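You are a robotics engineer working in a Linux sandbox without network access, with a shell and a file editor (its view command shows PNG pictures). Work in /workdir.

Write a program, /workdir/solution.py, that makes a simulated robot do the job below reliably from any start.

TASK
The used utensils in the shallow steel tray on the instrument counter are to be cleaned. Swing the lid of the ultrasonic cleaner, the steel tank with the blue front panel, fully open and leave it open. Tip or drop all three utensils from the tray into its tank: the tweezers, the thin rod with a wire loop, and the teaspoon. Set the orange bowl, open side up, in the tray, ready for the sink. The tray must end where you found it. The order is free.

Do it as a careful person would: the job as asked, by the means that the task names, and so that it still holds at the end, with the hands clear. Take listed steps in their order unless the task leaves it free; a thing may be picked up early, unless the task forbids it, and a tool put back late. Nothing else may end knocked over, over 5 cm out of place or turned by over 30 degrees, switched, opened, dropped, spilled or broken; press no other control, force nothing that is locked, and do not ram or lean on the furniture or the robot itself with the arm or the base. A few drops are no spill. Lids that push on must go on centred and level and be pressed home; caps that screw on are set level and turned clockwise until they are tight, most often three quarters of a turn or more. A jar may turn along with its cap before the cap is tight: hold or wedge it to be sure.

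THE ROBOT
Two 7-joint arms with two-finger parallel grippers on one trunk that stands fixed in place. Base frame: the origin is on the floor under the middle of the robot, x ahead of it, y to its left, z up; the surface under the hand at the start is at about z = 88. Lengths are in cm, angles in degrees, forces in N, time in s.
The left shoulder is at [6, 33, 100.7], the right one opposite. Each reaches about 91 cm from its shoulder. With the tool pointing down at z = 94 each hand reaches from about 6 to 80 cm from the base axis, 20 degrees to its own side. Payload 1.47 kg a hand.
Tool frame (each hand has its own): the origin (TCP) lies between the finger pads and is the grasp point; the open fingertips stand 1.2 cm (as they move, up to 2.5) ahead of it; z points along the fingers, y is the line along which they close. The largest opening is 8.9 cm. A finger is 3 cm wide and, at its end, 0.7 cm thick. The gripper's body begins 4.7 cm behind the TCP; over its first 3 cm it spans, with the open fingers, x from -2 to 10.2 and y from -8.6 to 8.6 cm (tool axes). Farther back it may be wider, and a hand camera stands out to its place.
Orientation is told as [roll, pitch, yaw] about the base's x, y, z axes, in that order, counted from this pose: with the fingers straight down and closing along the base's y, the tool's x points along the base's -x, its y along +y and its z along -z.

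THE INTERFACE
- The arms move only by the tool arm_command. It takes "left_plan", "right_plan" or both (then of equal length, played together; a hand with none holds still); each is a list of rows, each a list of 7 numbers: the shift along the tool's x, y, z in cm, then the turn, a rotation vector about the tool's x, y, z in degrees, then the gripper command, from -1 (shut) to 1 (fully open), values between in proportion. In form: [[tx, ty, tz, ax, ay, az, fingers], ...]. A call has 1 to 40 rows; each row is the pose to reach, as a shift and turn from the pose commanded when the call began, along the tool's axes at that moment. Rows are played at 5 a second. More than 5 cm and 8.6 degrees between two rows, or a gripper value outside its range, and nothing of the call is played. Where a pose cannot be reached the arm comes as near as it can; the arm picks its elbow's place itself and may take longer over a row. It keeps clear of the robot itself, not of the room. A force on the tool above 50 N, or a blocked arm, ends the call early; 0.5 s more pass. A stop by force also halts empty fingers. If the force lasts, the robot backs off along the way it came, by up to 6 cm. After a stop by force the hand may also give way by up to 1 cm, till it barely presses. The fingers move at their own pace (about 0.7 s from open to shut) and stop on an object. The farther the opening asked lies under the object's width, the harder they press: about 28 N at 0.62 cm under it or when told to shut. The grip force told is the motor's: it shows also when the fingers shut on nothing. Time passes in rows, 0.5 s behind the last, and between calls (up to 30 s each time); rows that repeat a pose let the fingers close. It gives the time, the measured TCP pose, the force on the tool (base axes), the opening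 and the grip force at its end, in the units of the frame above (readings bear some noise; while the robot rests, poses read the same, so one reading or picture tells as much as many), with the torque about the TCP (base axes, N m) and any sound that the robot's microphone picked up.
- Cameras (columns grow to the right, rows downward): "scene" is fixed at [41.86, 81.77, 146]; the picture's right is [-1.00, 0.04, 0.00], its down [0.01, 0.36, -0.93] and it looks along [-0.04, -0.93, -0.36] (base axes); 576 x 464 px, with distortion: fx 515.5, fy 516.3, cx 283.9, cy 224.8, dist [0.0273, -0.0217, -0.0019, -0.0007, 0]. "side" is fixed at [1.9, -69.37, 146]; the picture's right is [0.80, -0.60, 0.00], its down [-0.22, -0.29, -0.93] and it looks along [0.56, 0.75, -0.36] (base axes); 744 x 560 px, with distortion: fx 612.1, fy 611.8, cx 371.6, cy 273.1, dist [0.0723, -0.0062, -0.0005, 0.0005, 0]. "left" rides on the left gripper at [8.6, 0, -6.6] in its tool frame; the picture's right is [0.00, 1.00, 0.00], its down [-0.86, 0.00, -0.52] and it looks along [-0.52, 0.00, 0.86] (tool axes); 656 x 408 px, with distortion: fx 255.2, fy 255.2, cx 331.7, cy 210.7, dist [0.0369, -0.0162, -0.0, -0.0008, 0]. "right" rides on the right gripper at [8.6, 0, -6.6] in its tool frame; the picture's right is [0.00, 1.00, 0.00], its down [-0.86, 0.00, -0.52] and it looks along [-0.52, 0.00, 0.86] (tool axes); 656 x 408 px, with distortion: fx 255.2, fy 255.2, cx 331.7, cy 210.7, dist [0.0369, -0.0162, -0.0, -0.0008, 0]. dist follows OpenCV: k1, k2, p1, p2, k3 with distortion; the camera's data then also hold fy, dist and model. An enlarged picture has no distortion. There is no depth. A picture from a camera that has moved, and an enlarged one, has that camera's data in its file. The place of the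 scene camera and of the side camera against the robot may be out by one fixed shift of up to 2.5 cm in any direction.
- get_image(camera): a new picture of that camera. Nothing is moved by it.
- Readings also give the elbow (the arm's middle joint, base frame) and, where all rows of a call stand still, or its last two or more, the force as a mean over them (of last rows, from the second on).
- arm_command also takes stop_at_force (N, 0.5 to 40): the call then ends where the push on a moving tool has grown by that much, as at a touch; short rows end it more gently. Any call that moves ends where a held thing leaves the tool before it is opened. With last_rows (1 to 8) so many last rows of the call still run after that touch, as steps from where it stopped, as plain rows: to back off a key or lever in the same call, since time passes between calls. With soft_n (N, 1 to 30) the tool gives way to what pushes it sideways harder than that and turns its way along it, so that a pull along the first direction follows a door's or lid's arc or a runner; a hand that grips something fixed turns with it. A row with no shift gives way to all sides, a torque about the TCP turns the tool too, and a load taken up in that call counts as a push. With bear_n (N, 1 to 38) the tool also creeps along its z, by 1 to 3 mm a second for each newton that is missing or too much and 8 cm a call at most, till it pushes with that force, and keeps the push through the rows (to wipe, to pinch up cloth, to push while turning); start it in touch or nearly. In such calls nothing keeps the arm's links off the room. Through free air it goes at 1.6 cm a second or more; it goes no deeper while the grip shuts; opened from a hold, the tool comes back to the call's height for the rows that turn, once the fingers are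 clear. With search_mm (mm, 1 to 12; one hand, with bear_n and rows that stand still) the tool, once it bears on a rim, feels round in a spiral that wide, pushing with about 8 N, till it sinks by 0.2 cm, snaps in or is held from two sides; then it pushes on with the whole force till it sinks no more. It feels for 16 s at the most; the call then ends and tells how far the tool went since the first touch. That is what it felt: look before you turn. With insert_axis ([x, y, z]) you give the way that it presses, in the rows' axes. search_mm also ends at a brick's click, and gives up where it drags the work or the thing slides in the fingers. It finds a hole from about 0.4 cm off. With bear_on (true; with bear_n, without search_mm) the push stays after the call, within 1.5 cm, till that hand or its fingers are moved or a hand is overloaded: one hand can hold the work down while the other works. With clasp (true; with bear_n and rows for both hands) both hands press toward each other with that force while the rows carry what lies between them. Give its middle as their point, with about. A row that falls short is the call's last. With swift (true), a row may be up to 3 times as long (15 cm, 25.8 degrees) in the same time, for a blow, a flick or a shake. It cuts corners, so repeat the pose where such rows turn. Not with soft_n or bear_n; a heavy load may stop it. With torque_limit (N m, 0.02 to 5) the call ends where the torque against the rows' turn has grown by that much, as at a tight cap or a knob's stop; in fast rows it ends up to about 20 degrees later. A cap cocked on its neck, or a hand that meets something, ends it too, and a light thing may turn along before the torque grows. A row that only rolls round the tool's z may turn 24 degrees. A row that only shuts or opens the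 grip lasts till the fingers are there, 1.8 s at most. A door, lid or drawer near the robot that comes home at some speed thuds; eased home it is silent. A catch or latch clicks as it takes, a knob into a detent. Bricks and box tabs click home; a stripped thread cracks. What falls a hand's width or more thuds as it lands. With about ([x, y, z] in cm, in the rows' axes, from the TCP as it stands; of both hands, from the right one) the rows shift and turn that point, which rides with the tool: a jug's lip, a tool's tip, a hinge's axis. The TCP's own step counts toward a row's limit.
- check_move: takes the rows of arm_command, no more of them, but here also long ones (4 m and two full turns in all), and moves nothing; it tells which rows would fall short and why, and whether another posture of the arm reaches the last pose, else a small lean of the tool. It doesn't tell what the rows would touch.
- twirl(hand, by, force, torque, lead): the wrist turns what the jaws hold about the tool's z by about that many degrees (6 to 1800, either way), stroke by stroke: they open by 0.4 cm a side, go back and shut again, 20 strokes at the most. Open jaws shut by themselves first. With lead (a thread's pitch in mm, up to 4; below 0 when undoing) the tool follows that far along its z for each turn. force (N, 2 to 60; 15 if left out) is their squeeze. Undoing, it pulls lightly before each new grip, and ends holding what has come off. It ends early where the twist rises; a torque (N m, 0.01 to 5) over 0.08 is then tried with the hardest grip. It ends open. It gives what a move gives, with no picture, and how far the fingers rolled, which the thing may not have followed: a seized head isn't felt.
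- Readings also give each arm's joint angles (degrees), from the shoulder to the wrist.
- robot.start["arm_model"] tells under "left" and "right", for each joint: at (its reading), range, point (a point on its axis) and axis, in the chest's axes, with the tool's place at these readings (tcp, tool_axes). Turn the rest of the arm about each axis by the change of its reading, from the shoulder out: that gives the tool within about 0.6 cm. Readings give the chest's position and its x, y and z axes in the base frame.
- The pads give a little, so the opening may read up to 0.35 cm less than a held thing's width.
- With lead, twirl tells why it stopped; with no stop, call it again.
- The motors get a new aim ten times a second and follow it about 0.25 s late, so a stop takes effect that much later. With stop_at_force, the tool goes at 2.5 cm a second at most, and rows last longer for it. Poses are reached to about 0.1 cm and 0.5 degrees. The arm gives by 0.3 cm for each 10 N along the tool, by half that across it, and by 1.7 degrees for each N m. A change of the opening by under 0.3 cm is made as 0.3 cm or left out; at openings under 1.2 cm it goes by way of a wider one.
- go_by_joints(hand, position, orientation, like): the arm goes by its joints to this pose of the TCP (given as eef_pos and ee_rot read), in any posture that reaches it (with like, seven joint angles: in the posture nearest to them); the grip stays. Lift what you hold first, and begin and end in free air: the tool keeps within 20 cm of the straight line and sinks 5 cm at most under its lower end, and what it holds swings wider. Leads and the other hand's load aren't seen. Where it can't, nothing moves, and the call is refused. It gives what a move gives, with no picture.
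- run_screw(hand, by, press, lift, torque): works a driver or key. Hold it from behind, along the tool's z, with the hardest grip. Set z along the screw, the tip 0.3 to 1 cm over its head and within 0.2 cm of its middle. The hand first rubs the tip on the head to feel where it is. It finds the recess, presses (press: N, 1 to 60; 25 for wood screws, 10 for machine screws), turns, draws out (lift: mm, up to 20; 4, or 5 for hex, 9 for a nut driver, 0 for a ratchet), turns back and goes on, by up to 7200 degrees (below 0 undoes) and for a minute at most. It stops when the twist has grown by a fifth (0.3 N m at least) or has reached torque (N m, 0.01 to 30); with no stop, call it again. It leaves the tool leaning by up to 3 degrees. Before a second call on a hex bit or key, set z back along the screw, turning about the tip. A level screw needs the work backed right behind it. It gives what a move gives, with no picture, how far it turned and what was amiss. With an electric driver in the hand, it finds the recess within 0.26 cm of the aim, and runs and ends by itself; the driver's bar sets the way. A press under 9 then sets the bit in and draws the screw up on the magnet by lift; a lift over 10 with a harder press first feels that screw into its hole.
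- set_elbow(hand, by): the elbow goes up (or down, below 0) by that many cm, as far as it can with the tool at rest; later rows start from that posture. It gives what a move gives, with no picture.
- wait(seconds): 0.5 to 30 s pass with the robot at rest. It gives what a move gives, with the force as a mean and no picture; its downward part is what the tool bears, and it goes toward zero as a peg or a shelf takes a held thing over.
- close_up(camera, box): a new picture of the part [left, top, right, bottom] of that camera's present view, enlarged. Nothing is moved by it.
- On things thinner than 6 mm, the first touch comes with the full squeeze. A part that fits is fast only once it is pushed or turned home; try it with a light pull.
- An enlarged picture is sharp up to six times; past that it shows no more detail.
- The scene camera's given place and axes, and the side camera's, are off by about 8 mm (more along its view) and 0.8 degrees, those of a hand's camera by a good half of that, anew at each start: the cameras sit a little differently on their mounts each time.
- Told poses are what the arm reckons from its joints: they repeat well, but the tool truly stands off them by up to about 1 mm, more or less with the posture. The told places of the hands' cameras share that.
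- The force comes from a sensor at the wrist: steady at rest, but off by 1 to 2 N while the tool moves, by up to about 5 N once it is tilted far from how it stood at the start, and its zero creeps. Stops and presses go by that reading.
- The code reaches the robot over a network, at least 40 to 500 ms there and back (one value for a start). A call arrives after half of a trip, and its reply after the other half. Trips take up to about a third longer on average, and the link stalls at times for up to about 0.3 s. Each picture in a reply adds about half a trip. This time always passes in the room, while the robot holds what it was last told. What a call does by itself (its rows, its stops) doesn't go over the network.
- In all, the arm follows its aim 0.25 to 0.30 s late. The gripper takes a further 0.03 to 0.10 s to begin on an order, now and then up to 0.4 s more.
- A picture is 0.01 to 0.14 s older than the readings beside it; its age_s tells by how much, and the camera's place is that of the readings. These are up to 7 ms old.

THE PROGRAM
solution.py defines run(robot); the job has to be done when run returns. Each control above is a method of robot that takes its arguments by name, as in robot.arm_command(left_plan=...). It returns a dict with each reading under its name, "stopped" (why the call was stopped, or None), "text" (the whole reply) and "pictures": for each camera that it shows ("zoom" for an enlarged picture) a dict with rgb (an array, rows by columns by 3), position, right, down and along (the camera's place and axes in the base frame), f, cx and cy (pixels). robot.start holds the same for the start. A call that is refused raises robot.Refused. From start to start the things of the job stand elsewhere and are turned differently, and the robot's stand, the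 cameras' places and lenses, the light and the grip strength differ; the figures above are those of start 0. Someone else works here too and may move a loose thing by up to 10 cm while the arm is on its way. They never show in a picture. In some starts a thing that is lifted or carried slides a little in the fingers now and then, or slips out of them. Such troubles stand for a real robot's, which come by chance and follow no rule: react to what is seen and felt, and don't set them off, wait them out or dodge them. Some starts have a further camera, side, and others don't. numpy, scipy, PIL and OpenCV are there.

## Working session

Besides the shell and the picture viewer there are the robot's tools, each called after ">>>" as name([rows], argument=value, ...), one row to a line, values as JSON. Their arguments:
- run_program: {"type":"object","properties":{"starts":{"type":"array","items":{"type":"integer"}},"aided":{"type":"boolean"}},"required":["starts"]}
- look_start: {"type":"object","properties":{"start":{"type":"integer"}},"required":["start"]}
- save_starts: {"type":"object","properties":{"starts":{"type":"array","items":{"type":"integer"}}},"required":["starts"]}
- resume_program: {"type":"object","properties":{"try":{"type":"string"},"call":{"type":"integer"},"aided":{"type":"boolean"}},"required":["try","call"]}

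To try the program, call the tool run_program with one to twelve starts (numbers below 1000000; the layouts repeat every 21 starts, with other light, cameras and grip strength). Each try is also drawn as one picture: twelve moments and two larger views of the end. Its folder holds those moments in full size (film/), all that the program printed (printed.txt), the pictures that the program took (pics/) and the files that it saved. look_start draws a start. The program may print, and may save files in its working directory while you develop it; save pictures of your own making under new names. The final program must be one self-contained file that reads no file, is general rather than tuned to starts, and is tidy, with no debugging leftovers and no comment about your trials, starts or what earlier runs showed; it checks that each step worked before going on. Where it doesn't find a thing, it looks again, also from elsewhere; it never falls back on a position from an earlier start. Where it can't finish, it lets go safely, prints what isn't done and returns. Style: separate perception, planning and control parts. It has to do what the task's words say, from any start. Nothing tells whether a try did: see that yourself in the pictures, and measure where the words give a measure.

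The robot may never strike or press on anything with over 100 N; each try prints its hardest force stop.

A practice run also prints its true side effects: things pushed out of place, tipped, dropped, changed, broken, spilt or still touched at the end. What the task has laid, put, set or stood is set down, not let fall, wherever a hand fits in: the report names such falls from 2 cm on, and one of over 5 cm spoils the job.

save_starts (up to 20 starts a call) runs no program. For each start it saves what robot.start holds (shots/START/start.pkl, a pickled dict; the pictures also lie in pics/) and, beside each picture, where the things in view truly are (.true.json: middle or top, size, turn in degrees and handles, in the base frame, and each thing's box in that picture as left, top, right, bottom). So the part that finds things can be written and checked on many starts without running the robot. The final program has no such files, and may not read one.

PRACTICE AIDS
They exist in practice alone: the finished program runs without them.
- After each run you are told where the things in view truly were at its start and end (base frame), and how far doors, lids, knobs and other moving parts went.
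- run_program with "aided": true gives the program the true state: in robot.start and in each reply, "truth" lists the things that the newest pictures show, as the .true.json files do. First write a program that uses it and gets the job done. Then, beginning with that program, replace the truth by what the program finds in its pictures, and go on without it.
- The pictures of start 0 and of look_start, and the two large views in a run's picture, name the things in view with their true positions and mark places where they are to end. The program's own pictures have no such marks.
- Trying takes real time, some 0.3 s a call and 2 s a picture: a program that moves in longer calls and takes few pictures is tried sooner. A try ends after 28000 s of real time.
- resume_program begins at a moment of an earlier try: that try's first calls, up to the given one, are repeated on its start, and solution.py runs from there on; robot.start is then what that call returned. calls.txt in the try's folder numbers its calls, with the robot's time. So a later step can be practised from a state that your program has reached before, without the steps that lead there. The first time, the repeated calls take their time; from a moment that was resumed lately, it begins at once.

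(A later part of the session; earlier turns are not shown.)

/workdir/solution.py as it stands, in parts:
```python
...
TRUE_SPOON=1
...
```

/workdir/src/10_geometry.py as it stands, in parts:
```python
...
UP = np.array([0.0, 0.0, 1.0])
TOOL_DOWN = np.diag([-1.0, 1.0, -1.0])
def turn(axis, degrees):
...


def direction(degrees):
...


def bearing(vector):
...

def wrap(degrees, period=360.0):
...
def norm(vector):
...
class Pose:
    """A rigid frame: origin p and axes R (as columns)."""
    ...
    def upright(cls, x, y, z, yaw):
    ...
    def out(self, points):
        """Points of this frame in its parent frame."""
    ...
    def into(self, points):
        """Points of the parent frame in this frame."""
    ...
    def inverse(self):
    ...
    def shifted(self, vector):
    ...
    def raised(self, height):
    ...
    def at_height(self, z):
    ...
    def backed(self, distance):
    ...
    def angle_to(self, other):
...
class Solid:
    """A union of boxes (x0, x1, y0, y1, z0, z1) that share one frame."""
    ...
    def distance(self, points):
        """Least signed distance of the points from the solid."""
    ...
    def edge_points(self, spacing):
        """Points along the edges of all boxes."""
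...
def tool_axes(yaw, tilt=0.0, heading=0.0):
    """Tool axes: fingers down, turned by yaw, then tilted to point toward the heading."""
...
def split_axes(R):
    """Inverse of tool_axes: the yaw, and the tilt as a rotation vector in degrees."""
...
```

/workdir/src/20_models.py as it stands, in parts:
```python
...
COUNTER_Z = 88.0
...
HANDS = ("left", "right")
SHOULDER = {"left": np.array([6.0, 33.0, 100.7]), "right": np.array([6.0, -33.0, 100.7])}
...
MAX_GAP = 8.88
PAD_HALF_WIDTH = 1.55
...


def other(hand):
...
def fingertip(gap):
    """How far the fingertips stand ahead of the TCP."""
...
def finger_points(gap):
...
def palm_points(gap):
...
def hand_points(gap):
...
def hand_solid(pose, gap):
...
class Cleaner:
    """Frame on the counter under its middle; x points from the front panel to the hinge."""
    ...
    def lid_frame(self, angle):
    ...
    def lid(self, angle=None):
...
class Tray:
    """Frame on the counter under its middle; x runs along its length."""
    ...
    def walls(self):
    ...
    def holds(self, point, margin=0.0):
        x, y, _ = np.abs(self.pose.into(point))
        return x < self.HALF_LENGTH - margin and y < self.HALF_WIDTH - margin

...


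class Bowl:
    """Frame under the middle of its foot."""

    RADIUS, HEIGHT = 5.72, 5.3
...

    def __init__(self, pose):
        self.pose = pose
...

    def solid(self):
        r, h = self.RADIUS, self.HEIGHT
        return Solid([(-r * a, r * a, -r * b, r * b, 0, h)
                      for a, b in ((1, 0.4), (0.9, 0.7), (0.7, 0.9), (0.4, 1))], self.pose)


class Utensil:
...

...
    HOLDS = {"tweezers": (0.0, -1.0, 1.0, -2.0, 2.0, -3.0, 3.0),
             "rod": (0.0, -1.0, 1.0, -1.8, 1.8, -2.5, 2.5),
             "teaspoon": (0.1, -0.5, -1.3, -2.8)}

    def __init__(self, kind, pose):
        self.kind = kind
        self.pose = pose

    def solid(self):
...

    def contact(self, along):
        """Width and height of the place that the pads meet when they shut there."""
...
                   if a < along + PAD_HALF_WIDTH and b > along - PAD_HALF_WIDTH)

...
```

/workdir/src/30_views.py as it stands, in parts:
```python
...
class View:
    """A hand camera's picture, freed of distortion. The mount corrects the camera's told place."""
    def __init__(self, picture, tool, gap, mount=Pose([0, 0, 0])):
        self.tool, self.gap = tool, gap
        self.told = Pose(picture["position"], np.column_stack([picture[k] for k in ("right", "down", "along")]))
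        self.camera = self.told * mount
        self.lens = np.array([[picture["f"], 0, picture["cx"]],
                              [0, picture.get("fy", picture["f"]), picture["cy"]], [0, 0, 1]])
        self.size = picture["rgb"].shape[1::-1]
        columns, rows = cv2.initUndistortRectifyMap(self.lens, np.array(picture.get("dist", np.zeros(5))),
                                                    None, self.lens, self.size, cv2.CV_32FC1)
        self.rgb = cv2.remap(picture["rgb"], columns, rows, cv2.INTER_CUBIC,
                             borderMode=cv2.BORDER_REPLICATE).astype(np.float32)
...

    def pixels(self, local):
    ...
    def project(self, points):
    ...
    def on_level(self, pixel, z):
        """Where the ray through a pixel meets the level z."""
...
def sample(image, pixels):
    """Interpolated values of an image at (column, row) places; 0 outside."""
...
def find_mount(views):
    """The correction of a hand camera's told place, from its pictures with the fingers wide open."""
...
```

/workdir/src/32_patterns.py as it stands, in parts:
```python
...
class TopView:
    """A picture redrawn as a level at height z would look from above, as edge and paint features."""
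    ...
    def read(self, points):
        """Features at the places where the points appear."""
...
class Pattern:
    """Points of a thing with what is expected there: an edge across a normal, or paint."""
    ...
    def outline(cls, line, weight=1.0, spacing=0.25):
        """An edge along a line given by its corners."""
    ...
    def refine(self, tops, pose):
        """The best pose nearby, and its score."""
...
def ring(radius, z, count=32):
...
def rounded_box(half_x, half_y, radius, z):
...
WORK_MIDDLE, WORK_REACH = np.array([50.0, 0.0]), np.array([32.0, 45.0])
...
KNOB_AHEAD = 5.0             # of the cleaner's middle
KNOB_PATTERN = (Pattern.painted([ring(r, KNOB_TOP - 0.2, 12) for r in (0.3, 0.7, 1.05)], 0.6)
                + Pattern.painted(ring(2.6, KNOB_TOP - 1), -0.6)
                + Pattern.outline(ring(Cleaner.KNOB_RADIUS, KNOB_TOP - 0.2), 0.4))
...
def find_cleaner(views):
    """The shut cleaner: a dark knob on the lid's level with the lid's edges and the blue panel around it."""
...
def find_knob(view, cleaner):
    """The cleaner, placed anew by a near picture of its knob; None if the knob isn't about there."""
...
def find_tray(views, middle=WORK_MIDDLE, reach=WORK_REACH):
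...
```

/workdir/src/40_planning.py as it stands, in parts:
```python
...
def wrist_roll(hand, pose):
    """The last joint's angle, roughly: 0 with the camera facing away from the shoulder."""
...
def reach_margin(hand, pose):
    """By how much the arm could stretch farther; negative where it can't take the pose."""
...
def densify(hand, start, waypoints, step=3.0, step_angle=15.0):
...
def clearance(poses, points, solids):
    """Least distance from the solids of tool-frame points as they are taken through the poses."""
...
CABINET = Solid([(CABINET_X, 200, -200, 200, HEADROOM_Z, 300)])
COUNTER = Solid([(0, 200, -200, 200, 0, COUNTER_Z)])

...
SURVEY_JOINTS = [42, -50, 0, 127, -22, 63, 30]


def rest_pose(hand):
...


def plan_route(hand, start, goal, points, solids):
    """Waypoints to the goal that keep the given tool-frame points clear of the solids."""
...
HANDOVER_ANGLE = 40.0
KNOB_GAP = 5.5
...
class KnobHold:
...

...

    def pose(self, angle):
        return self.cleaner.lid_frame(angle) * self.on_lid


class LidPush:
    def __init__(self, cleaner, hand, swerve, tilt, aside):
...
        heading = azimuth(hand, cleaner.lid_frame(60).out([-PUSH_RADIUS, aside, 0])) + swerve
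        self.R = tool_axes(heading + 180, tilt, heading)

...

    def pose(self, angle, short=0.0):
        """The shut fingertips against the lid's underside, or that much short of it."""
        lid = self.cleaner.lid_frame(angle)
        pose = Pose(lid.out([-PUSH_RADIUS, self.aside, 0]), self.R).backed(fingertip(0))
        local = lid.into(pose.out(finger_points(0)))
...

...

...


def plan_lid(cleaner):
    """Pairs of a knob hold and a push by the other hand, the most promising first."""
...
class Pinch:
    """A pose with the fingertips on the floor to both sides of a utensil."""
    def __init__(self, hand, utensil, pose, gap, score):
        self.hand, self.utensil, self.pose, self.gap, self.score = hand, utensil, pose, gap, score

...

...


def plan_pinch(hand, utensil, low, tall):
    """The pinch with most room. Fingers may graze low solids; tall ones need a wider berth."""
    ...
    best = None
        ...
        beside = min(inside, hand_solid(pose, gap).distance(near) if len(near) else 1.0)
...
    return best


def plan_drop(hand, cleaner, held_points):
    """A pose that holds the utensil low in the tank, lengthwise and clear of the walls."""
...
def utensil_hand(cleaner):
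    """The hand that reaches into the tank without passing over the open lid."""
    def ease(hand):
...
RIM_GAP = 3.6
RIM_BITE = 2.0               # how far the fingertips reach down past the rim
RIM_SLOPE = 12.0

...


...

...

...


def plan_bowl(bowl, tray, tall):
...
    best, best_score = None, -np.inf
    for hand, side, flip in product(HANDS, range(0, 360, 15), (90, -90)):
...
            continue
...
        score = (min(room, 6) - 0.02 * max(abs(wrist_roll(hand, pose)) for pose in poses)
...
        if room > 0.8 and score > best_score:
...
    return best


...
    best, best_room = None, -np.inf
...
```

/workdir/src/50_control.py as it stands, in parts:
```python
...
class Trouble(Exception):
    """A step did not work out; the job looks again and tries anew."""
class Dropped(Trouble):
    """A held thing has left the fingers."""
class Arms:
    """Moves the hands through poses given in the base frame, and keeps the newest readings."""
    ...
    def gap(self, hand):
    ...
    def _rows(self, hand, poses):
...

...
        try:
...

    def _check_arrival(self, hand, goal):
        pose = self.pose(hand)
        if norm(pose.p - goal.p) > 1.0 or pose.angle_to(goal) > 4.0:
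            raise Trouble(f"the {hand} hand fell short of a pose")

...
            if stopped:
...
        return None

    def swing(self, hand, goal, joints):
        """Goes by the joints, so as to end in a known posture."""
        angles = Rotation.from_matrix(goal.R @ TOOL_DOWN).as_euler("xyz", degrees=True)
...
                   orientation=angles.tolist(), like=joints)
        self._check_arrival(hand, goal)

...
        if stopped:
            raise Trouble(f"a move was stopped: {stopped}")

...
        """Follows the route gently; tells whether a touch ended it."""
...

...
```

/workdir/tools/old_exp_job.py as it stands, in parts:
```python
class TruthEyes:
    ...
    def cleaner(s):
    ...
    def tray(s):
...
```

View /workdir/v/a.png

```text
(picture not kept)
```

```bash
cd /workdir && cat > src/36_bowl.py <<'E'


# ---- The bowl ------------------------------------------------------------------------

COMPASS = ring(1.0, 0, 48)[:-1, :2]
BOWL_POINTS = np.vstack([ring(radius, height, 48) for radius, height in Bowl.PROFILE])
BOWL_MISFIT = 0.25           # the most that its outline may be off, on average


def orange_patches(view):
    """Outlines (pixels) of the strongly orange patches in a picture."""
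    red, green, blue = np.moveaxis(cv2.GaussianBlur(view.rgb, (0, 0), 0.8) / view.tint, 2, 0)
    mask = ((red - blue) / (red + 8) > 0.42) & (green > 0.33 * red) & (green < 0.9 * red)
    mask = cv2.morphologyEx(mask.astype(np.uint8), cv2.MORPH_OPEN, np.ones((5, 5)))
    contours = cv2.findContours(mask, cv2.RETR_EXTERNAL, cv2.CHAIN_APPROX_NONE)[0]
    return [contour[:, 0].astype(float) for contour in contours if cv2.contourArea(contour) > 300]


class Silhouette:
    """How far an orange patch reaches in each direction of the picture in which it isn't cut off."""

    def __init__(self, view, patch):
        extremes = patch[(patch @ COMPASS.T).argmax(axis=0)]
        seen = sample(view.free, extremes + 4 * COMPASS) > 0.99
        self.view, self.ways = view, COMPASS[seen]
        self.extents = np.sum(extremes * COMPASS, axis=1)[seen] + 0.5
        self.place = view.on_level(patch.mean(axis=0), COUNTER_Z + Bowl.HEIGHT)

    def misfit(self, pose):
        """By how much (cm) the outline of a bowl at that pose is off."""
        scale = norm(pose.p - self.view.camera.p) / self.view.lens[0, 0]
        return scale * ((self.view.project(pose.out(BOWL_POINTS)) @ self.ways.T).max(axis=0) - self.extents)


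def fit_bowl(silhouettes, start, tilting=False):
    """The pose near start that fits best, and its misfit. Unless tilting, only x and y change."""
    def posed(step):
        step = np.pad(step, (0, 5 - len(step)))
        return Pose(start.p + step[:3], turn([*step[3:], 0], 10.0) @ start.R)

    fit = optimize.least_squares(lambda step: np.concatenate([s.misfit(posed(step)) for s in silhouettes]),
                                 np.zeros(5 if tilting else 2), loss="soft_l1", f_scale=0.1)
    return posed(fit.x), float(np.mean(np.abs(fit.fun)))


def bowl_silhouette(view, like):
    """The patch that looks most like a bowl with that height and tilt: misfit, pose and silhouette."""
    fits = [(np.inf, None, None)]
    for silhouette in (Silhouette(view, patch) for patch in orange_patches(view)):
        if len(silhouette.ways) > len(COMPASS) / 2 and np.all(np.abs(silhouette.place[:2] - WORK_MIDDLE) < WORK_REACH):
            pose, misfit = fit_bowl([silhouette], Pose([*silhouette.place[:2], like.p[2]], like.R))
            fits.append((misfit, pose, silhouette))
    return min(fits, key=lambda fit: fit[0])


def follow_bowl(view, bowl):
    """The bowl's place by one picture, given its height and tilt."""
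    misfit, pose, _ = bowl_silhouette(view, bowl.pose)
    return Bowl(pose) if misfit < BOWL_MISFIT else None


def find_bowl(views, tray):
    """The bowl by pictures from two or more places. It counts as tilted only if it clearly is."""
    fits = sorted((bowl_silhouette(view, Pose([0, 0, COUNTER_Z])) for view in views), key=lambda fit: fit[0])
    fits = [fit for fit in fits if fit[0] < 1.0 and norm(fit[1].p - fits[0][1].p) < 4]
    if not fits:
        return None
    start, silhouettes = fits[0][1], [fit[2] for fit in fits]
    pose, misfit = fit_bowl(silhouettes, start.at_height(tray.level(start.p)))
    if len(fits) > 1:
        tilted, tilted_misfit = fit_bowl(silhouettes, pose, tilting=True)
        find_bowl.debug = (misfit, tilted_misfit, Bowl(tilted).tilt)
        if Bowl(tilted).tilt > 8 and tilted_misfit < 0.6 * misfit:
            pose, misfit = tilted, tilted_misfit
    return Bowl(pose) if misfit < BOWL_MISFIT else None


# ---- Taking pictures -----------------------------------------------------------------

class Eyes:
    """The two hand cameras."""

    def __init__(self, robot, arms):
        self.robot, self.arms = robot, arms
        self.mounts = {hand: Pose([0, 0, 0]) for hand in HANDS}

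    def view(self, hand, picture):
        return View(picture, self.arms.pose(hand), self.arms.gap(hand), self.mounts[hand])

    def look(self, hand):
        return self.view(hand, self.robot.get_image(camera=hand)["pictures"][hand])

    def look_closely(self, hand, points):
        """An enlarged picture of the part of the view that holds the points."""
        start = self.robot.start["pictures"][hand]
        local = (self.arms.pose(hand) * CAMERA_IN_TOOL * self.mounts[hand]).into(points)
        pixels = start["f"] * local[:, :2] / np.maximum(local[:, 2:], 1.0) + [start["cx"], start["cy"]]
        size = np.array(start["rgb"].shape[1::-1])
        low = np.clip(pixels.min(axis=0) - 10, 0, size - 60)
        high = np.clip(pixels.max(axis=0) + 10, low + 60, size)
        reply = self.robot.close_up(camera=hand, box=[int(value) for value in (*low, *high)])
        return self.view(hand, reply["pictures"]["zoom"])

    def calibrate(self, hand, views):
        """Learns the camera's mount from views with wide open fingers, and corrects those views."""
        self.mounts[hand] = find_mount(views)
        for view in views:
            view.camera = view.told * self.mounts[hand]
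E
python - <<'E'
s=open('/workdir/src/30_views.py').read()
s=s.replace('''                             borderMode=cv2.BORDER_REPLICATE).astype(np.float32)
''','''                             borderMode=cv2.BORDER_REPLICATE).astype(np.float32)
        cast = np.median((self.rgb[::4, ::4] + 5) / (self.rgb[::4, ::4, 1:2] + 5), axis=(0, 1))
        self.tint = np.clip(cast, 0.8, 1.25)
''')
open('/workdir/src/30_views.py','w').write(s)

s=open('/workdir/src/20_models.py').read()
s=s.replace('''PAD_HALF_WIDTH = 1.55
''','''PAD_HALF_WIDTH = 1.55
CAMERA_IN_TOOL = Pose([8.6, 0, -6.6], [[0, -0.856, -0.517], [1, 0, 0], [0, -0.517, 0.856]])
''')
s=s.replace('''        return x < self.HALF_LENGTH - margin and y < self.HALF_WIDTH - margin
''','''        return x < self.HALF_LENGTH - margin and y < self.HALF_WIDTH - margin

    def level(self, point):
        """The height of what a thing at that place rests on: the tray's floor or the counter."""
        return COUNTER_Z + self.FLOOR * self.holds(point)
''')
s=s.replace('''    RADIUS, HEIGHT = 5.72, 5.3

    def __init__(self, pose):
        self.pose = pose
''','''    RADIUS, HEIGHT = 5.72, 5.3
    PROFILE = [(RADIUS, 5.22), (5.4, 3.8), (4.8, 2.0), (4.0, 0.7), (2.9, 0.0)]      # radius, height

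    def __init__(self, pose):
        self.pose = pose
        self.tilt = float(np.degrees(np.arccos(min(pose.R[2, 2], 1.0))))
''')
i=s.index('class Utensil:')
s=s[:i]+'''class Utensil:
    """Frame under its middle; x runs along it. Parts are (from, to, width, top, height to pinch at)."""

    PARTS = {"tweezers": [(-4.8, -2.0, 0.7, 0.8, 0.65), (-2.0, 4.8, 1.0, 0.8, 0.65)],
             "rod": [(-6.0, -3.0, 0.5, 0.4, 0.3), (-3.0, 3.0, 0.6, 0.6, 0.3), (3.0, 6.0, 0.5, 0.4, 0.3)],
             "teaspoon": [(-7.0, -4.5, 0.8, 0.4, 0.2), (-4.5, -3.0, 0.75, 0.65, 0.45), (-3.0, -1.5, 0.65, 1.0, 0.7),
                          (-1.5, 0.0, 0.6, 1.3, 1.0), (0.0, 2.0, 0.5, 1.4, 1.2), (2.0, 7.0, 2.9, 1.4, 0.9)]}
    HOLDS = {"tweezers": (0.0, -1.0, 1.0, -2.0, 2.0, -3.0, 3.0),
             "rod": (0.0, -1.0, 1.0, -1.8, 1.8, -2.5, 2.5),
             "teaspoon": (0.1, -0.5, -1.3, -2.8)}

    def __init__(self, kind, pose):
        self.kind = kind
        self.pose = pose

    def solid(self):
        return Solid([(a, b, -w / 2, w / 2, 0, top) for a, b, w, top, _ in self.PARTS[self.kind]], self.pose)

    def contact(self, along):
        """Width and height of the place that the pads meet when they shut there."""
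        return max((w, height) for a, b, w, _, height in self.PARTS[self.kind]
                   if a < along + PAD_HALF_WIDTH and b > along - PAD_HALF_WIDTH)
'''
open('/workdir/src/20_models.py','w').write(s)

s=open('/workdir/src/40_planning.py').read()
s=s.replace('''def rest_pose(hand):
    side = np.sign(SHOULDER[hand][1])
    return Pose([30, 40 * side, 126], tool_axes(90 * side))
''','''REST_JOINTS = [0, -50, 0, 130, 0, 65, 0]
SURVEY_JOINTS = [42, -50, 0, 127, -22, 63, 30]


def rest_pose(hand):
    return Pose([36, 38 * np.sign(SHOULDER[hand][1]), 126], tool_axes(180, 45, 0))
''')
s=s.replace('''        self.cleaner, self.hand, self.swerve, self.aside = cleaner, hand, swerve, aside
''','''        self.cleaner, self.hand, self.swerve, self.tilt, self.aside = cleaner, hand, swerve, tilt, aside
''')
s=s.replace('''    def pose(self, angle):
        return self.cleaner.lid_frame(angle) * self.on_lid
''','''    def on(self, cleaner):
        return KnobHold(cleaner, self.hand, self.swerve, self.tilt)

    def pose(self, angle):
        return self.cleaner.lid_frame(angle) * self.on_lid
''')
s=s.replace('''    def pose(self, angle, short=0.0):''','''    def on(self, cleaner):
        return LidPush(cleaner, self.hand, self.swerve, self.tilt, self.aside)

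    def pose(self, angle, short=0.0):''')
s=s.replace('''def plan_lid(cleaner):''','''def angle_reached(move, pose):
    """The lid's angle at which a knob hold or a push comes nearest to the pose."""
    return min(np.arange(0, Cleaner.OPEN_ANGLE + 10, 0.5), key=lambda angle: norm(move.pose(angle).p - pose.p))


def plan_lid(cleaner):''')
s=s.replace('''        self.hand, self.utensil, self.pose, self.gap, self.score = hand, utensil, pose, gap, score
''','''        self.hand, self.utensil, self.pose, self.gap, self.score = hand, utensil, pose, gap, score

    def on(self, utensil):
        """The same pinch on a better estimate of the utensil."""
        pose = utensil.pose * self.utensil.pose.inverse() * self.pose
        return Pinch(self.hand, utensil, pose, self.gap, self.score)

    def lookout(self):
        """A pose above it from which the fingers don't hide the utensil."""
        return self.pose.backed(9).shifted(-2.8 * self.pose.R[:, 0])
''')
s=s.replace('''        berth = clearance([pose, pose.backed(6)], palm_points(gap), tall)
        score += min(beside, 0.5) + 2 * min(beside, 0.1) - 0.2 + 0.5 * min(berth - 1.5, 0)
        if berth > 0.4 and (best is None or score > best.score):
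            best = Pinch(hand, utensil, pose, gap, score)
''','''        pinch = Pinch(hand, utensil, pose, gap, score)
        berth = clearance([pose, pose.backed(4.5), pinch.lookout()], palm_points(gap), tall)
        pinch.score += min(beside, 0.5) + 2 * min(beside, 0.1) - 0.2 + 0.5 * min(berth - 1.8, 0)
        if berth > 0.5 and (best is None or pinch.score > best.score):
            best = pinch
''')
i=s.index('def rim_hold')
s=s[:i]+'''CARRY_HEIGHT = 4.0           # of the bowl's foot over the counter


class RimHold:
    """The hand astride the bowl's wall, on the side of it that has the given bearing."""

    def __init__(self, hand, side, flip):
        self.hand = hand
        rim = (Bowl.RADIUS - 0.15) * direction(side) + Bowl.HEIGHT * UP
        self.on_bowl = Pose(rim, tool_axes(side + flip, RIM_SLOPE, side + 180)).backed(fingertip(0) - RIM_BITE)

    def pose(self, bowl_pose):
        return bowl_pose * self.on_bowl


def plan_bowl(bowl, tray, tall):
    """The hold with most room, both where the bowl stands and in the tray."""
    best, best_score = None, -np.inf
    for hand, side, flip in product(HANDS, range(0, 360, 15), (90, -90)):
        hold = RimHold(hand, side, flip)
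        poses = [hold.pose(bowl.pose), hold.pose(Pose(tray.pose.p))]
        if min(reach_margin(hand, pose.raised(up)) for pose in poses for up in (0, 10)) < 1.5:
            continue
        room = min(clearance(densify(hand, poses[0], poses[1:]) + poses[:1], hand_points(RIM_GAP), tall),
                   3 + clearance(poses[:1], finger_points(RIM_GAP), [tray.walls()]))
        score = (min(room, 6) - 0.02 * max(abs(wrist_roll(hand, pose)) for pose in poses)
                 - 0.05 * abs(bowl.pose.p[1] - SHOULDER[hand][1]) - 0.5 * direction(side)[0])
        if room > 0.8 and score > best_score:
            best, best_score = hold, score
    return best


def plan_carry(bowl, tray, tall):
    """Poses of the bowl on a low way from where it stands to over the tray's middle."""
    z = COUNTER_Z + max(CARRY_HEIGHT, bowl.pose.p[2] - COUNTER_Z + 2)
    start, goal = Pose(bowl.pose.p).at_height(z), Pose(tray.pose.p).at_height(COUNTER_Z + CARRY_HEIGHT)
    corner = np.array([goal.p[0], start.p[1], goal.p[2]])
    middle = (start.p + goal.p) / 2
    best, best_room = None, -np.inf
    for via in (middle, (middle + corner) / 2, corner):
        places = np.vstack([np.linspace(start.p, via, 8)[1:], np.linspace(via, goal.p, 8)])
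        room = min(2.0, clearance([Pose(place) for place in places], BOWL_POINTS, tall))
        if room > best_room:
            best, best_room = [start, Pose(via), goal], room
    return best


# ---- Places to look from -------------------------------------------------------------

def survey_pose(hand, aside=16.0, z=126.0):
    """Looking ahead and down over the whole counter."""
    side = np.sign(SHOULDER[hand][1])
    return Pose([36, aside * side, z], tool_axes(180 - 14 * side, 45, -14 * side))


def plan_views(hand, target, height, yaws, tall):
    """For each yaw that allows it, a pose with the fingers down and the target in plain sight."""
    poses = []
    for yaw in yaws:
        for z in (height, height + 5, height + 10):
            pose = Pose(target + z * UP + (6.2 - 0.38 * z) * direction(yaw), tool_axes(yaw))
            sight = np.linspace(pose.out(CAMERA_IN_TOOL.p), target + UP, 30)
            if (reach_margin(hand, pose) > 1.5 and clearance([pose], hand_points(MAX_GAP), tall) > 1.5
                    and min(solid.distance(sight) for solid in tall) > 0.3):
                poses.append(pose)
                break
    return poses


def easy_yaws(hand, target, base):
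    """Yaws along and across the base yaw, those along it first, each pair by the wrist's ease."""
    def strain(yaw):
        return abs(wrist_roll(hand, Pose(target, tool_axes(yaw))))
    return [yaw for offset in (0, 90, 45, 135) for yaw in sorted((base + offset, base + offset + 180), key=strain)]
'''
open('/workdir/src/40_planning.py','w').write(s)

s=open('/workdir/src/50_control.py').read()
i=s.index('    def _play')
s=s[:i]+'''    def _call(self, control, **arguments):
        try:
            self.readings = control(**arguments)
        except self.robot.Refused as refusal:
            raise Trouble(f"a move was refused: {refusal}") from refusal
        stopped = self.readings["stopped"]
        if stopped and "left the tool" in stopped:
            raise Dropped("the held thing slipped out of the fingers")
        return stopped

    def _check_arrival(self, hand, goal):
        pose = self.pose(hand)
        if norm(pose.p - goal.p) > 1.0 or pose.angle_to(goal) > 4.0:
            raise Trouble(f"the {hand} hand fell short of a pose")

    def _play(self, hand, poses, **options):
        """Plays one pose a row; returns why it was stopped, or None."""
        for first in range(0, len(poses), self.MAX_ROWS):
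            part = poses[first:first + self.MAX_ROWS]
            stopped = self._call(self.robot.arm_command, **{hand + "_plan": self._rows(hand, part)}, **options)
            if stopped:
                return stopped
            self._check_arrival(hand, part[-1])
        return None

    def swing(self, hand, goal, joints):
        """Goes by the joints, so as to end in a known posture."""
        angles = Rotation.from_matrix(goal.R @ TOOL_DOWN).as_euler("xyz", degrees=True)
        self._call(self.robot.go_by_joints, hand=hand, position=goal.p.tolist(),
                   orientation=angles.tolist(), like=joints)
        self._check_arrival(hand, goal)

    def move(self, hand, route, step=3.5):
        stopped = self._play(hand, densify(hand, self.pose(hand), route, step, 8.0))
        if stopped:
            raise Trouble(f"a move was stopped: {stopped}")

    def feel(self, hand, route, force, step=0.5):
        """Follows the route gently; tells whether a touch ended it."""
        return self._play(hand, densify(hand, self.pose(hand), route, step, 6.0), stop_at_force=force) is not None

    def grip(self, hand, gap):
        """Sets the opening with the hand at rest; returns the opening reached."""
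        self.asked_gap[hand] = gap
        self._play(hand, [self.pose(hand)] * 2)
        return self.gap(hand)

    def holding(self, hand):
        return self.asked_gap[hand] == 0 and self.gap(hand) > 0.15
'''
open('/workdir/src/50_control.py','w').write(s)
E
cat > src/60_job.py <<'E'


# ======================================================================================
# The job
# ======================================================================================

class Job:
    """What is known of the things so far, and the steps of the work."""

    def __init__(self, robot):
        self.arms = Arms(robot)
        self.eyes = Eyes(robot, self.arms)
        self.first_views = {hand: self.eyes.view(hand, robot.start["pictures"][hand]) for hand in HANDS}
        self.cleaner = self.tray = self.tray_home = self.bowl = None
        self.waiting = set(Utensil.PARTS)      # utensils that aren't in the tank yet
        self.lost_at = {}                      # where a utensil slipped out of the fingers
        self.misses = []                       # utensils as seen where a pinch caught nothing
        self.bowl_set = False

    # ---- Getting about ---------------------------------------------------------------

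    def tall(self):
        return [CABINET] + ([self.cleaner.body(), self.cleaner.lid()] if self.cleaner else [])

    def low(self):
        return ([self.tray.walls()] if self.tray else []) + ([self.bowl.solid()] if self.bowl else [])

    def travel(self, hand, goal, gap=None, held=np.zeros((0, 3)), step=3.5):
        """Takes the hand, and the points that it holds, round all that is known to be in the way."""
        arms = self.arms
        if gap is not None and gap < arms.asked_gap[hand] - 0.05:
            arms.grip(hand, gap)
        solids = self.tall() + self.low() + [COUNTER, hand_solid(arms.pose(other(hand)), arms.gap(other(hand)))]
        points = np.vstack([hand_points(round(arms.gap(hand), 1)), held])
        route = plan_route(hand, arms.pose(hand), goal, points, solids)
        if route is None:
            raise Trouble(f"there is no free way for the {hand} hand")
        arms.move(hand, route, step)
        if gap is not None and gap > arms.asked_gap[hand] + 0.05:
            arms.grip(hand, gap)

    def park(self, hand):
        """Takes the hand aside and the arm into its usual posture."""
        pose, rest = self.arms.pose(hand), rest_pose(hand)
        if norm(pose.p - rest.p) < 1.0 and pose.angle_to(rest) < 4.0:
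            return
        try:
            self.travel(hand, Pose(rest.p, tool_axes(180, *lean_of(pose))))
        except Trouble:
            if self.arms.pose(hand).p[2] < 118 or self.arms.pose(hand).p[0] > 42:
                raise
        self.arms.swing(hand, rest, REST_JOINTS)

    def views_of(self, hand, target, height, base_yaw, points=None):
        """Pictures of a place from one side after another; enlarged to the points, if given."""
        self.park(other(hand))
        for pose in plan_views(hand, target, height, easy_yaws(hand, target, base_yaw), self.tall()):
            self.travel(hand, pose, MAX_GAP)
            yield self.eyes.look(hand) if points is None else self.eyes.look_closely(hand, points)

    # ---- Finding the things ----------------------------------------------------------

    def survey(self):
        views = []
        for hand in HANDS:
            self.arms.swing(hand, survey_pose(hand), SURVEY_JOINTS)
            self.arms.grip(hand, MAX_GAP)
            pair = [self.eyes.look(hand)] + [self.first_views[hand]] * (self.first_views[hand].gap > MAX_GAP - 0.1)
            self.eyes.calibrate(hand, pair)
            views += pair
        for aside, z in ((28, 126), (10, 132), (None, None)):
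            self.cleaner = self.cleaner or find_cleaner(views)
            self.tray = self.tray_home = self.tray or find_tray(views)
            self.bowl = self.bowl or (self.tray and find_bowl(views, self.tray))
            if (self.cleaner and self.tray and self.bowl) or aside is None:
                break
            for hand in HANDS:
                self.travel(hand, survey_pose(hand, aside, z))
                views.append(self.eyes.look(hand))
                self.park(hand)
        if not (self.cleaner and self.tray):
            raise Trouble("the cleaner or the tray wasn't found")

    # ---- The lid ---------------------------------------------------------------------

    def open_lid(self, attempt):
        plans = plan_lid(self.cleaner)
        if not plans:
            raise Trouble("the lid is out of reach")
        hold, push = plans[min(attempt // 2 * 3, len(plans) - 1)]
        self.park(push.hand)
        try:
            self.take_knob(hold)
            hold, push = hold.on(self.cleaner), push.on(self.cleaner)
            self.hand_over(hold, push)
            self.push_open(push)
        except Trouble:
            self.leave_lid(hold.on(self.cleaner), push.on(self.cleaner))
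            if not self.lid_is_open():
                raise
        else:
            if not self.lid_is_open():
                raise Trouble("the lid fell shut")

    def take_knob(self, hold):
        hand = hold.hand
        for _ in range(3):
            self.travel(hand, hold.on(self.cleaner).pose(0).backed(7), KNOB_GAP)
            seen = find_knob(self.eyes.look(hand), self.cleaner)
            if seen is None:
                raise Trouble("the knob isn't where it was")
            shift, self.cleaner = norm(seen.pose.p - self.cleaner.pose.p), seen
            if shift < 1.0:
                break
        hold = hold.on(self.cleaner)
        self.arms.move(hand, [hold.pose(0).backed(6.5)])
        if self.arms.feel(hand, [hold.pose(0)], 6):
            raise Trouble("the hand met something on its way to the knob")
        if abs(self.arms.grip(hand, 0) - 2 * Cleaner.KNOB_RADIUS) > 0.6:
            raise Trouble("the fingers missed the knob")

    def hand_over(self, hold, push):
        """Lifts the lid by its knob, then lets it rest on the other hand's fingers."""
        arms = self.arms
        self.cleaner.lid_angle = HANDOVER_ANGLE
        arms.move(hold.hand, [hold.pose(angle) for angle in np.arange(4, HANDOVER_ANGLE + 1, 4)])
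        entry = push.entry()
        self.travel(push.hand, entry[0], 0)
        if not arms.holding(hold.hand):
            raise Dropped("the knob slipped out of the fingers")
        arms.feel(push.hand, entry[1:] + [push.pose(HANDOVER_ANGLE, 0.2)], 4)
        if norm(arms.pose(push.hand).p - push.pose(HANDOVER_ANGLE, 0.2).p) > 2.0:
            raise Trouble("the fingers didn't get under the lid")
        arms.grip(hold.hand, KNOB_GAP)
        arms.move(hold.hand, [arms.pose(hold.hand).backed(5)])
        self.park(hold.hand)

    def push_open(self, push):
        """Pushes the lid on till it is felt to stand at its stop."""
        arms, hand = self.arms, push.hand
        arms.feel(hand, [push.pose(angle) for angle in np.arange(HANDOVER_ANGLE + 5, 96, 5)], 12)
        for force in (2.5, 5.0):
            if angle_reached(push, arms.pose(hand)) < 90:
                break
            touched = arms.feel(hand, [push.pose(Cleaner.OPEN_ANGLE + 6)], force, 0.1)
            if not touched:
                break
            if angle_reached(push, arms.pose(hand)) > Cleaner.OPEN_ANGLE - 2.5:
                self.cleaner.lid_angle = Cleaner.OPEN_ANGLE
                arms.move(hand, [arms.pose(hand).backed(8)])
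                return
        raise Trouble("the lid wasn't felt at its stop")

    def leave_lid(self, hold, push):
        """Takes both hands off the lid, letting it down as far as they can."""
        arms = self.arms
        angle = angle_reached(push, arms.pose(push.hand))
        if norm(push.pose(angle).p - arms.pose(push.hand).p) < 12 and arms.pose(push.hand).angle_to(push.pose(angle)) < 5:
            back = [push.pose(a) for a in np.arange(angle, HANDOVER_ANGLE, -5)] + push.entry()[:1]
            arms.feel(push.hand, back, 8)
        if arms.holding(hold.hand):
            arms.feel(hold.hand, [hold.pose(a) for a in np.append(np.arange(angle_reached(hold, arms.pose(hold.hand)), 0, -4), 0)], 10)
        if arms.asked_gap[hold.hand] == 0 or norm(arms.pose(hold.hand).p - hold.pose(0).p) < 6:
            arms.grip(hold.hand, KNOB_GAP)
            arms.move(hold.hand, [arms.pose(hold.hand).backed(6)])

    def lid_is_open(self):
        """Looks with both hands off the lid, which then either lies shut or leans on its stop."""
        for hand in HANDS:
            self.park(hand)
        hand = utensil_hand(self.cleaner)
        self.cleaner.lid_angle = Cleaner.OPEN_ANGLE
        self.travel(hand, survey_pose(hand), MAX_GAP)
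        if not tank_is_open(self.eyes.look(hand), self.cleaner):
            self.cleaner.lid_angle = 0.0
        return self.cleaner.lid_angle > 0

    # ---- The utensils ----------------------------------------------------------------

    def look_in_tray(self, hand, kinds):
        """The utensils of those kinds that lie in the tray; looks from a second side if any is missing."""
        found, views = [], []
        for view in islice(self.views_of(hand, self.tray.pose.p, 18, self.tray.pose.yaw, self.tray.walls().edge_points(5)), 3):
            views.append(view)
            self.tray = find_tray(views, self.tray.pose.p, 16) or self.tray
            found = find_utensils(kinds, views, self.tray, self.tray.pose.p, 12, self.tray.holds)
            if found or (len(views) > 1 and not self.waiting):
                break
        return found

    def search_counter(self, hand, kind):
        """Looks for a utensil round the place where it slipped, or else round the tray."""
        place = Pose(self.lost_at.get(kind, self.tray.pose.p)).at_height(COUNTER_Z).p
        body, views = self.cleaner.body(), []
        for _ in range(20):
            if body.distance([place + UP]) < 5:
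                place += direction(bearing(self.tray.pose.p - place))
        for view in islice(self.views_of(hand, place, 22, 90), 4):
            views.append(view)
            if len(views) > 1:
                found = find_utensils([kind], views, self.tray, place, 20, lambda p: body.distance([p + UP]) > 0)
                if found:
                    return found
        return []

    def empty_tray(self, attempt):
        hand = utensil_hand(self.cleaner)
        while self.waiting:
            found = self.look_in_tray(hand, self.waiting)
            for kind in sorted(self.waiting):
                found = found or self.search_counter(hand, kind)
            if not found:
                raise Trouble("no more utensils were found")
            pinches = [plan_pinch(hand, utensil, self.low() + [u.solid() for u in found if u is not utensil], self.tall())
                       for utensil in found]
            if not any(pinches):
                raise Trouble("no utensil can be reached")
            pinch = self.take_utensil(max(filter(None, pinches), key=lambda pinch: pinch.score))
            self.drop_utensil(pinch)

    def take_utensil(self, pinch):
        arms, hand = self.arms, pinch.hand
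        self.travel(hand, pinch.lookout(), pinch.gap)
        seen = follow_utensil(self.eyes.look_closely(hand, pinch.utensil.solid().edge_points(5)), pinch.utensil)
        if seen is None:
            raise Trouble(f"the {pinch.utensil.kind} isn't where it was")
        pinch = pinch.on(seen)
        arms.move(hand, [pinch.pose.backed(4.5)], 1.5)
        if not arms.feel(hand, [pinch.pose.backed(0.4)], 4):
            arms.feel(hand, [pinch.pose.raised(-0.5)], 3, 0.1)
        arms.move(hand, [arms.pose(hand).raised(0.07)])
        arms.grip(hand, 0)
        pinch.pose = arms.pose(hand)
        if not arms.holding(hand):
            arms.grip(hand, pinch.gap)
            arms.move(hand, [pinch.pose.backed(6)], 1.5)
            self.misses.append(seen)
            raise Trouble(f"the fingers missed the {seen.kind}")
        return pinch

    def drop_utensil(self, pinch):
        arms, hand, kind = self.arms, pinch.hand, pinch.utensil.kind
        held = pinch.pose.into(pinch.utensil.solid().edge_points(2))
        try:
            arms.move(hand, [pinch.pose.backed(4.5)], 1.0)
            drop = plan_drop(hand, self.cleaner, held)
            if drop is None:
                raise Trouble("the tank is out of reach")
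            self.travel(hand, drop.raised(8), held=held, step=2.5)
            if arms.holding(hand):
                arms.feel(hand, [drop], 4)
            if not arms.holding(hand):
                raise Dropped(f"the {kind} slipped out of the fingers")
            arms.grip(hand, 3.0)
            self.waiting.remove(kind)
            arms.move(hand, [drop.raised(8)])
        except Dropped:
            self.lost_at[kind] = arms.pose(hand).p
            arms.move(hand, [arms.pose(hand).backed(4)])
            raise

    # ---- The bowl --------------------------------------------------------------------

    def look_for_bowl(self):
        place = (self.bowl or self.tray).pose.p
        hand = min(HANDS, key=lambda hand: norm(place - SHOULDER[hand]) - 10 * (hand == "left"))
        views = []
        for view in islice(self.views_of(hand, place, 22, 90), 4):
            views.append(view)
            bowl = find_bowl(views, self.tray) if len(views) > 1 else None
            if bowl:
                self.bowl = bowl
                return views
        raise Trouble("the bowl wasn't found")

    def bowl_stands_in_tray(self):
        return self.bowl.tilt < 8 and self.tray.holds(self.bowl.pose.p, 4.8)

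    def set_bowl(self, attempt):
        self.look_for_bowl()
        if not self.bowl_stands_in_tray():
            self.carry_bowl(self.take_bowl())
            self.look_for_bowl()
        self.bowl_set = self.bowl_stands_in_tray()
        if not self.bowl_set:
            raise Trouble("the bowl doesn't stand in the tray")

    def take_bowl(self):
        arms = self.arms
        for _ in range(5):
            hold = plan_bowl(self.bowl, self.tray, self.tall())
            if hold is None:
                raise Trouble("the bowl is out of reach")
            self.park(other(hold.hand))
            if all(self.bowl_stays(hold, distance) for distance in (9.0, 3.5)):
                break
        else:
            raise Trouble("the bowl doesn't stay in one place")
        pose = hold.pose(self.bowl.pose)
        arms.feel(hold.hand, [pose.backed(3.3), pose], 3)
        if norm(arms.pose(hold.hand).p - pose.p) > 0.8 or not 0.2 < arms.grip(hold.hand, 0) < 1.5:
            arms.grip(hold.hand, RIM_GAP)
            arms.move(hold.hand, [pose.backed(6)], 1.0)
            raise Trouble("the fingers missed the bowl's rim")
        return hold

    def bowl_stays(self, hold, distance):
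        """Comes that near to the hold and tells whether the bowl is still where it was."""
        pose = hold.pose(self.bowl.pose).backed(distance)
        if distance > 5:
            self.travel(hold.hand, pose, RIM_GAP)
        else:
            self.arms.move(hold.hand, [pose], 1.5)
        seen = follow_bowl(self.eyes.look(hold.hand), self.bowl)
        if seen and norm(seen.pose.p - self.bowl.pose.p) < 0.7:
            self.bowl = seen
            return True
        self.bowl = seen or self.bowl
        self.arms.move(hold.hand, [pose.raised(6)])
        self.look_for_bowl()
        return False

    def carry_bowl(self, hold):
        arms, hand = self.arms, hold.hand
        way = plan_carry(self.bowl, self.tray, self.tall())
        try:
            arms.move(hand, [hold.pose(way[0])], 0.7)
            arms.move(hand, [hold.pose(pose) for pose in way[1:]], 2.0)
            if not arms.holding(hand):
                raise Dropped("the bowl slipped out of the fingers")
            arms.feel(hand, [hold.pose(Pose(self.tray.pose.p).raised(Tray.FLOOR - 0.8))], 2.5, 0.2)
        finally:
            if arms.holding(hand) and arms.pose(hand).p[2] > hold.pose(self.bowl.pose).p[2] + 1.5:
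                arms.feel(hand, [arms.pose(hand).raised(-CARRY_HEIGHT - 1)], 2.5, 0.2)
            arms.grip(hand, RIM_GAP)
            self.bowl = Bowl(Pose((arms.pose(hand) * hold.on_bowl.inverse()).p).at_height(COUNTER_Z))
            arms.move(hand, [arms.pose(hand).backed(6)], 1.0)

    # ---- The whole -------------------------------------------------------------------

    def persist(self, step, attempts):
        """Runs a step till it works or the attempts are spent; tells whether it worked."""
        for attempt in range(attempts):
            try:
                step(attempt)
                return True
            except Trouble as trouble:
                print(f"Trying again, since {trouble}.")
        return False

    def do(self):
        self.survey()
        if self.persist(self.open_lid, 5):
            if self.persist(self.empty_tray, 10):
                self.persist(self.set_bowl, 5)
        for hand in HANDS:
            self.park(hand)


def run(robot):
    Job(robot).do()
E
cat >> src/10_geometry.py <<'E'


def lean_of(pose):
    """Tilt and heading of a tool's fingers."""
    return norm(split_axes(pose.R)[1]), bearing(pose.R[:, 2])
E
cat >> src/34_utensils.py <<'E'


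def find_utensils(kinds, views, tray, middle, reach, allowed):
    """At most one utensil of each kind, no two of them in the same place."""
    candidates = []
    for kind in kinds:
        candidates += utensil_candidates(kind, views, middle, reach, tray.level(middle),
                                         range(0, 180 if kind == "rod" else 360, 4), lambda pose: allowed(pose.p))
    found = []
    for _, utensil in sorted(candidates, key=lambda pair: -pair[0]):
        if all(utensil.kind != known.kind and not utensil.coincides(known) for known in found):
            found.append(Utensil(utensil.kind, utensil.pose.at_height(tray.level(utensil.pose.p))))
    return found


def follow_utensil(view, utensil):
    """A better estimate of a utensil by a near picture; None if it is no longer there."""
    pose = utensil.pose
    found = utensil_candidates(utensil.kind, [view], pose.p, 9, pose.p[2], pose.yaw + np.arange(-6, 7, 2),
                               lambda near: norm(near.p - pose.p) < 0.8)
    return found[0][1] if found else None
E
cat >> src/20_models.py <<'E'

    def coincides(self, other):
        along, aside, _ = np.abs(self.pose.into(other.pose.p))
        return along < 5 and aside < 0.6 and abs(wrap(self.pose.yaw - other.pose.yaw, 180)) < 12
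E
cat >> src/32_patterns.py <<'E'


def tank_is_open(view, cleaner):
    """True if the tank's mouth shows where the shut lid's knob would."""
    knob = cleaner.pose * Pose([-KNOB_AHEAD, 0, 0])
    tops = [TopView(view, cleaner.pose.p, 18, COUNTER_Z + Cleaner.HEIGHT, 0.2, dark_paint)]
    knob_score = KNOB_PATTERN.refine(tops, knob)[1]
    mouth_score = Pattern.outline(rounded_box(7.0, 12.0, 1.5, Cleaner.HEIGHT)).refine(tops, cleaner.pose)[1]
    tank_is_open.debug = (knob_score, mouth_score)
    return knob_score < 0.55
E
cat > src/dev_tail.py <<'E'


import pickle as _pk
_logf=open('log.txt','w');_shots=[];_T={}
def log(*a):
    print(*[np.round(x,2) if isinstance(x,np.ndarray) else x for x in a],file=_logf,flush=True)
class _Spy:
    def __init__(s,r): s._r=r;s.start=r.start;s.Refused=r.Refused;s.n=0;s.T={}; s._t(r.start)
    def _t(s,l):
        for t in l.get('truth',[]):
            _T[t['name']]=t
            if not any(k in t['name'] for k in('used','teaspoon','bowl','jug','lid')) and t['name']!='ultrasonic cleaner': continue
            v=(t['centre'],t.get('yaw'),t.get('tilt'),t.get('now'))
            o=s.T.get(t['name'])
            if o is None or np.abs(np.subtract(o[0],v[0])).max()>0.15 or np.abs(np.subtract([x or 0 for x in o[1:]],[x or 0 for x in v[1:]])).max()>1.5:
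                s.T[t['name']]=v;log('      truth',t['name'],*v)
    def __getattr__(s,k):
        f=getattr(s._r,k)
        def g(**kw):
            l=f(**kw);s.n+=1
            if k in('arm_command','go_by_joints','set_elbow','wait'):
                for h in HANDS:
                    if h+'_plan' in kw or kw.get('hand')==h or k=='wait':
                        log(f'  #{s.n}',l['t'],h[0],len(kw.get(h+'_plan',[])),l[h+'_eef_pos'],[round(a) for a in l[h+'_ee_rot']],'F',l[h+'_ft_force'],'g',l[h+'_finger_gap'],'q',[round(q) for q in l[h+'_joint angles']],(l['stopped'] or '')[:75],*[(a[:40],str(l[a])[:60]) for a in l if not a.startswith(('left_','right_','chest','left j','right j','stopped')) and a not in('t','text','pictures','truth','stopped','arm_model')])
            else: log(f'  #{s.n}',k,*kw.values())
            s._t(l)
            return l
        return g
_view=Eyes.view
def _v(s,hand,picture):
    import inspect
    v=_view(s,hand,picture);tag='/'.join(f.function for f in inspect.stack()[1:5] if f.function not in('look','look_closely','views_of','persist','do','run','<module>'))
    _shots.append(dict(tag=tag,hand=hand,pic=picture,p=v.tool.p,R=v.tool.R,gap=v.gap,truth=dict(_T),n=s.robot.n));return v
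Eyes.view=_v
def _show(x):
    if isinstance(x,list): return [_show(y) for y in x]
    if hasattr(x,'pose') and isinstance(x.pose,Pose): return (getattr(x,'kind',type(x).__name__),x.pose.p.round(2).tolist(),round(x.pose.yaw,1),*([round(x.tilt)] if hasattr(x,'tilt') else []))
    return x
def _wrap(name):
    f=globals()[name]
    def g(*a,**k):
        r=f(*a,**k);log('SEE',name,_show(r),np.round(getattr(g,'debug',()),2) if name!='find_cleaner' else np.round(g.debug[:2],2));return r
    globals()[name]=g
NAMES={'tweezers':'used tweezers','rod':'used extractor','teaspoon':'teaspoon'}
if TRUE_SPOON:
    _cand=utensil_candidates
    def utensil_candidates(kind,views,middle,reach,z,yaws,allowed=None):
        c=_T[NAMES[kind]];p=Pose.upright(*c['centre'][:2],z,c['yaw'])
        return [(1.0,Utensil(kind,p))] if c['centre'][2]<93 and allowed(p) else []
for _n in('find_cleaner','find_knob','find_tray','find_bowl','follow_bowl','find_utensils','follow_utensil','tank_is_open'): _wrap(_n)
_print=print
def print(*a,**k):
    _print(*a,**k)
    if 'file' not in k: log('SAY',*a)
_run=run
def run(robot):
    try: _run(_Spy(robot))
    finally: _pk.dump(_shots,open('shots.pkl','wb'))
E
cat > mk.sh <<'E'
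cd /workdir; cat src/[0-6]*.py > solution.py
[ "$1" = final ] || { echo "TRUE_SPOON=${1:-0}" >> solution.py; cat src/dev_tail.py >> solution.py; }
E
rm -f mk_exp.sh; mv src/exp_job.py tools/old_exp_job.py; sh mk.sh 1; cd /tmp && python -c "import sys;sys.path.insert(0,'/workdir');import solution" && echo ok
```

```text
ok
```

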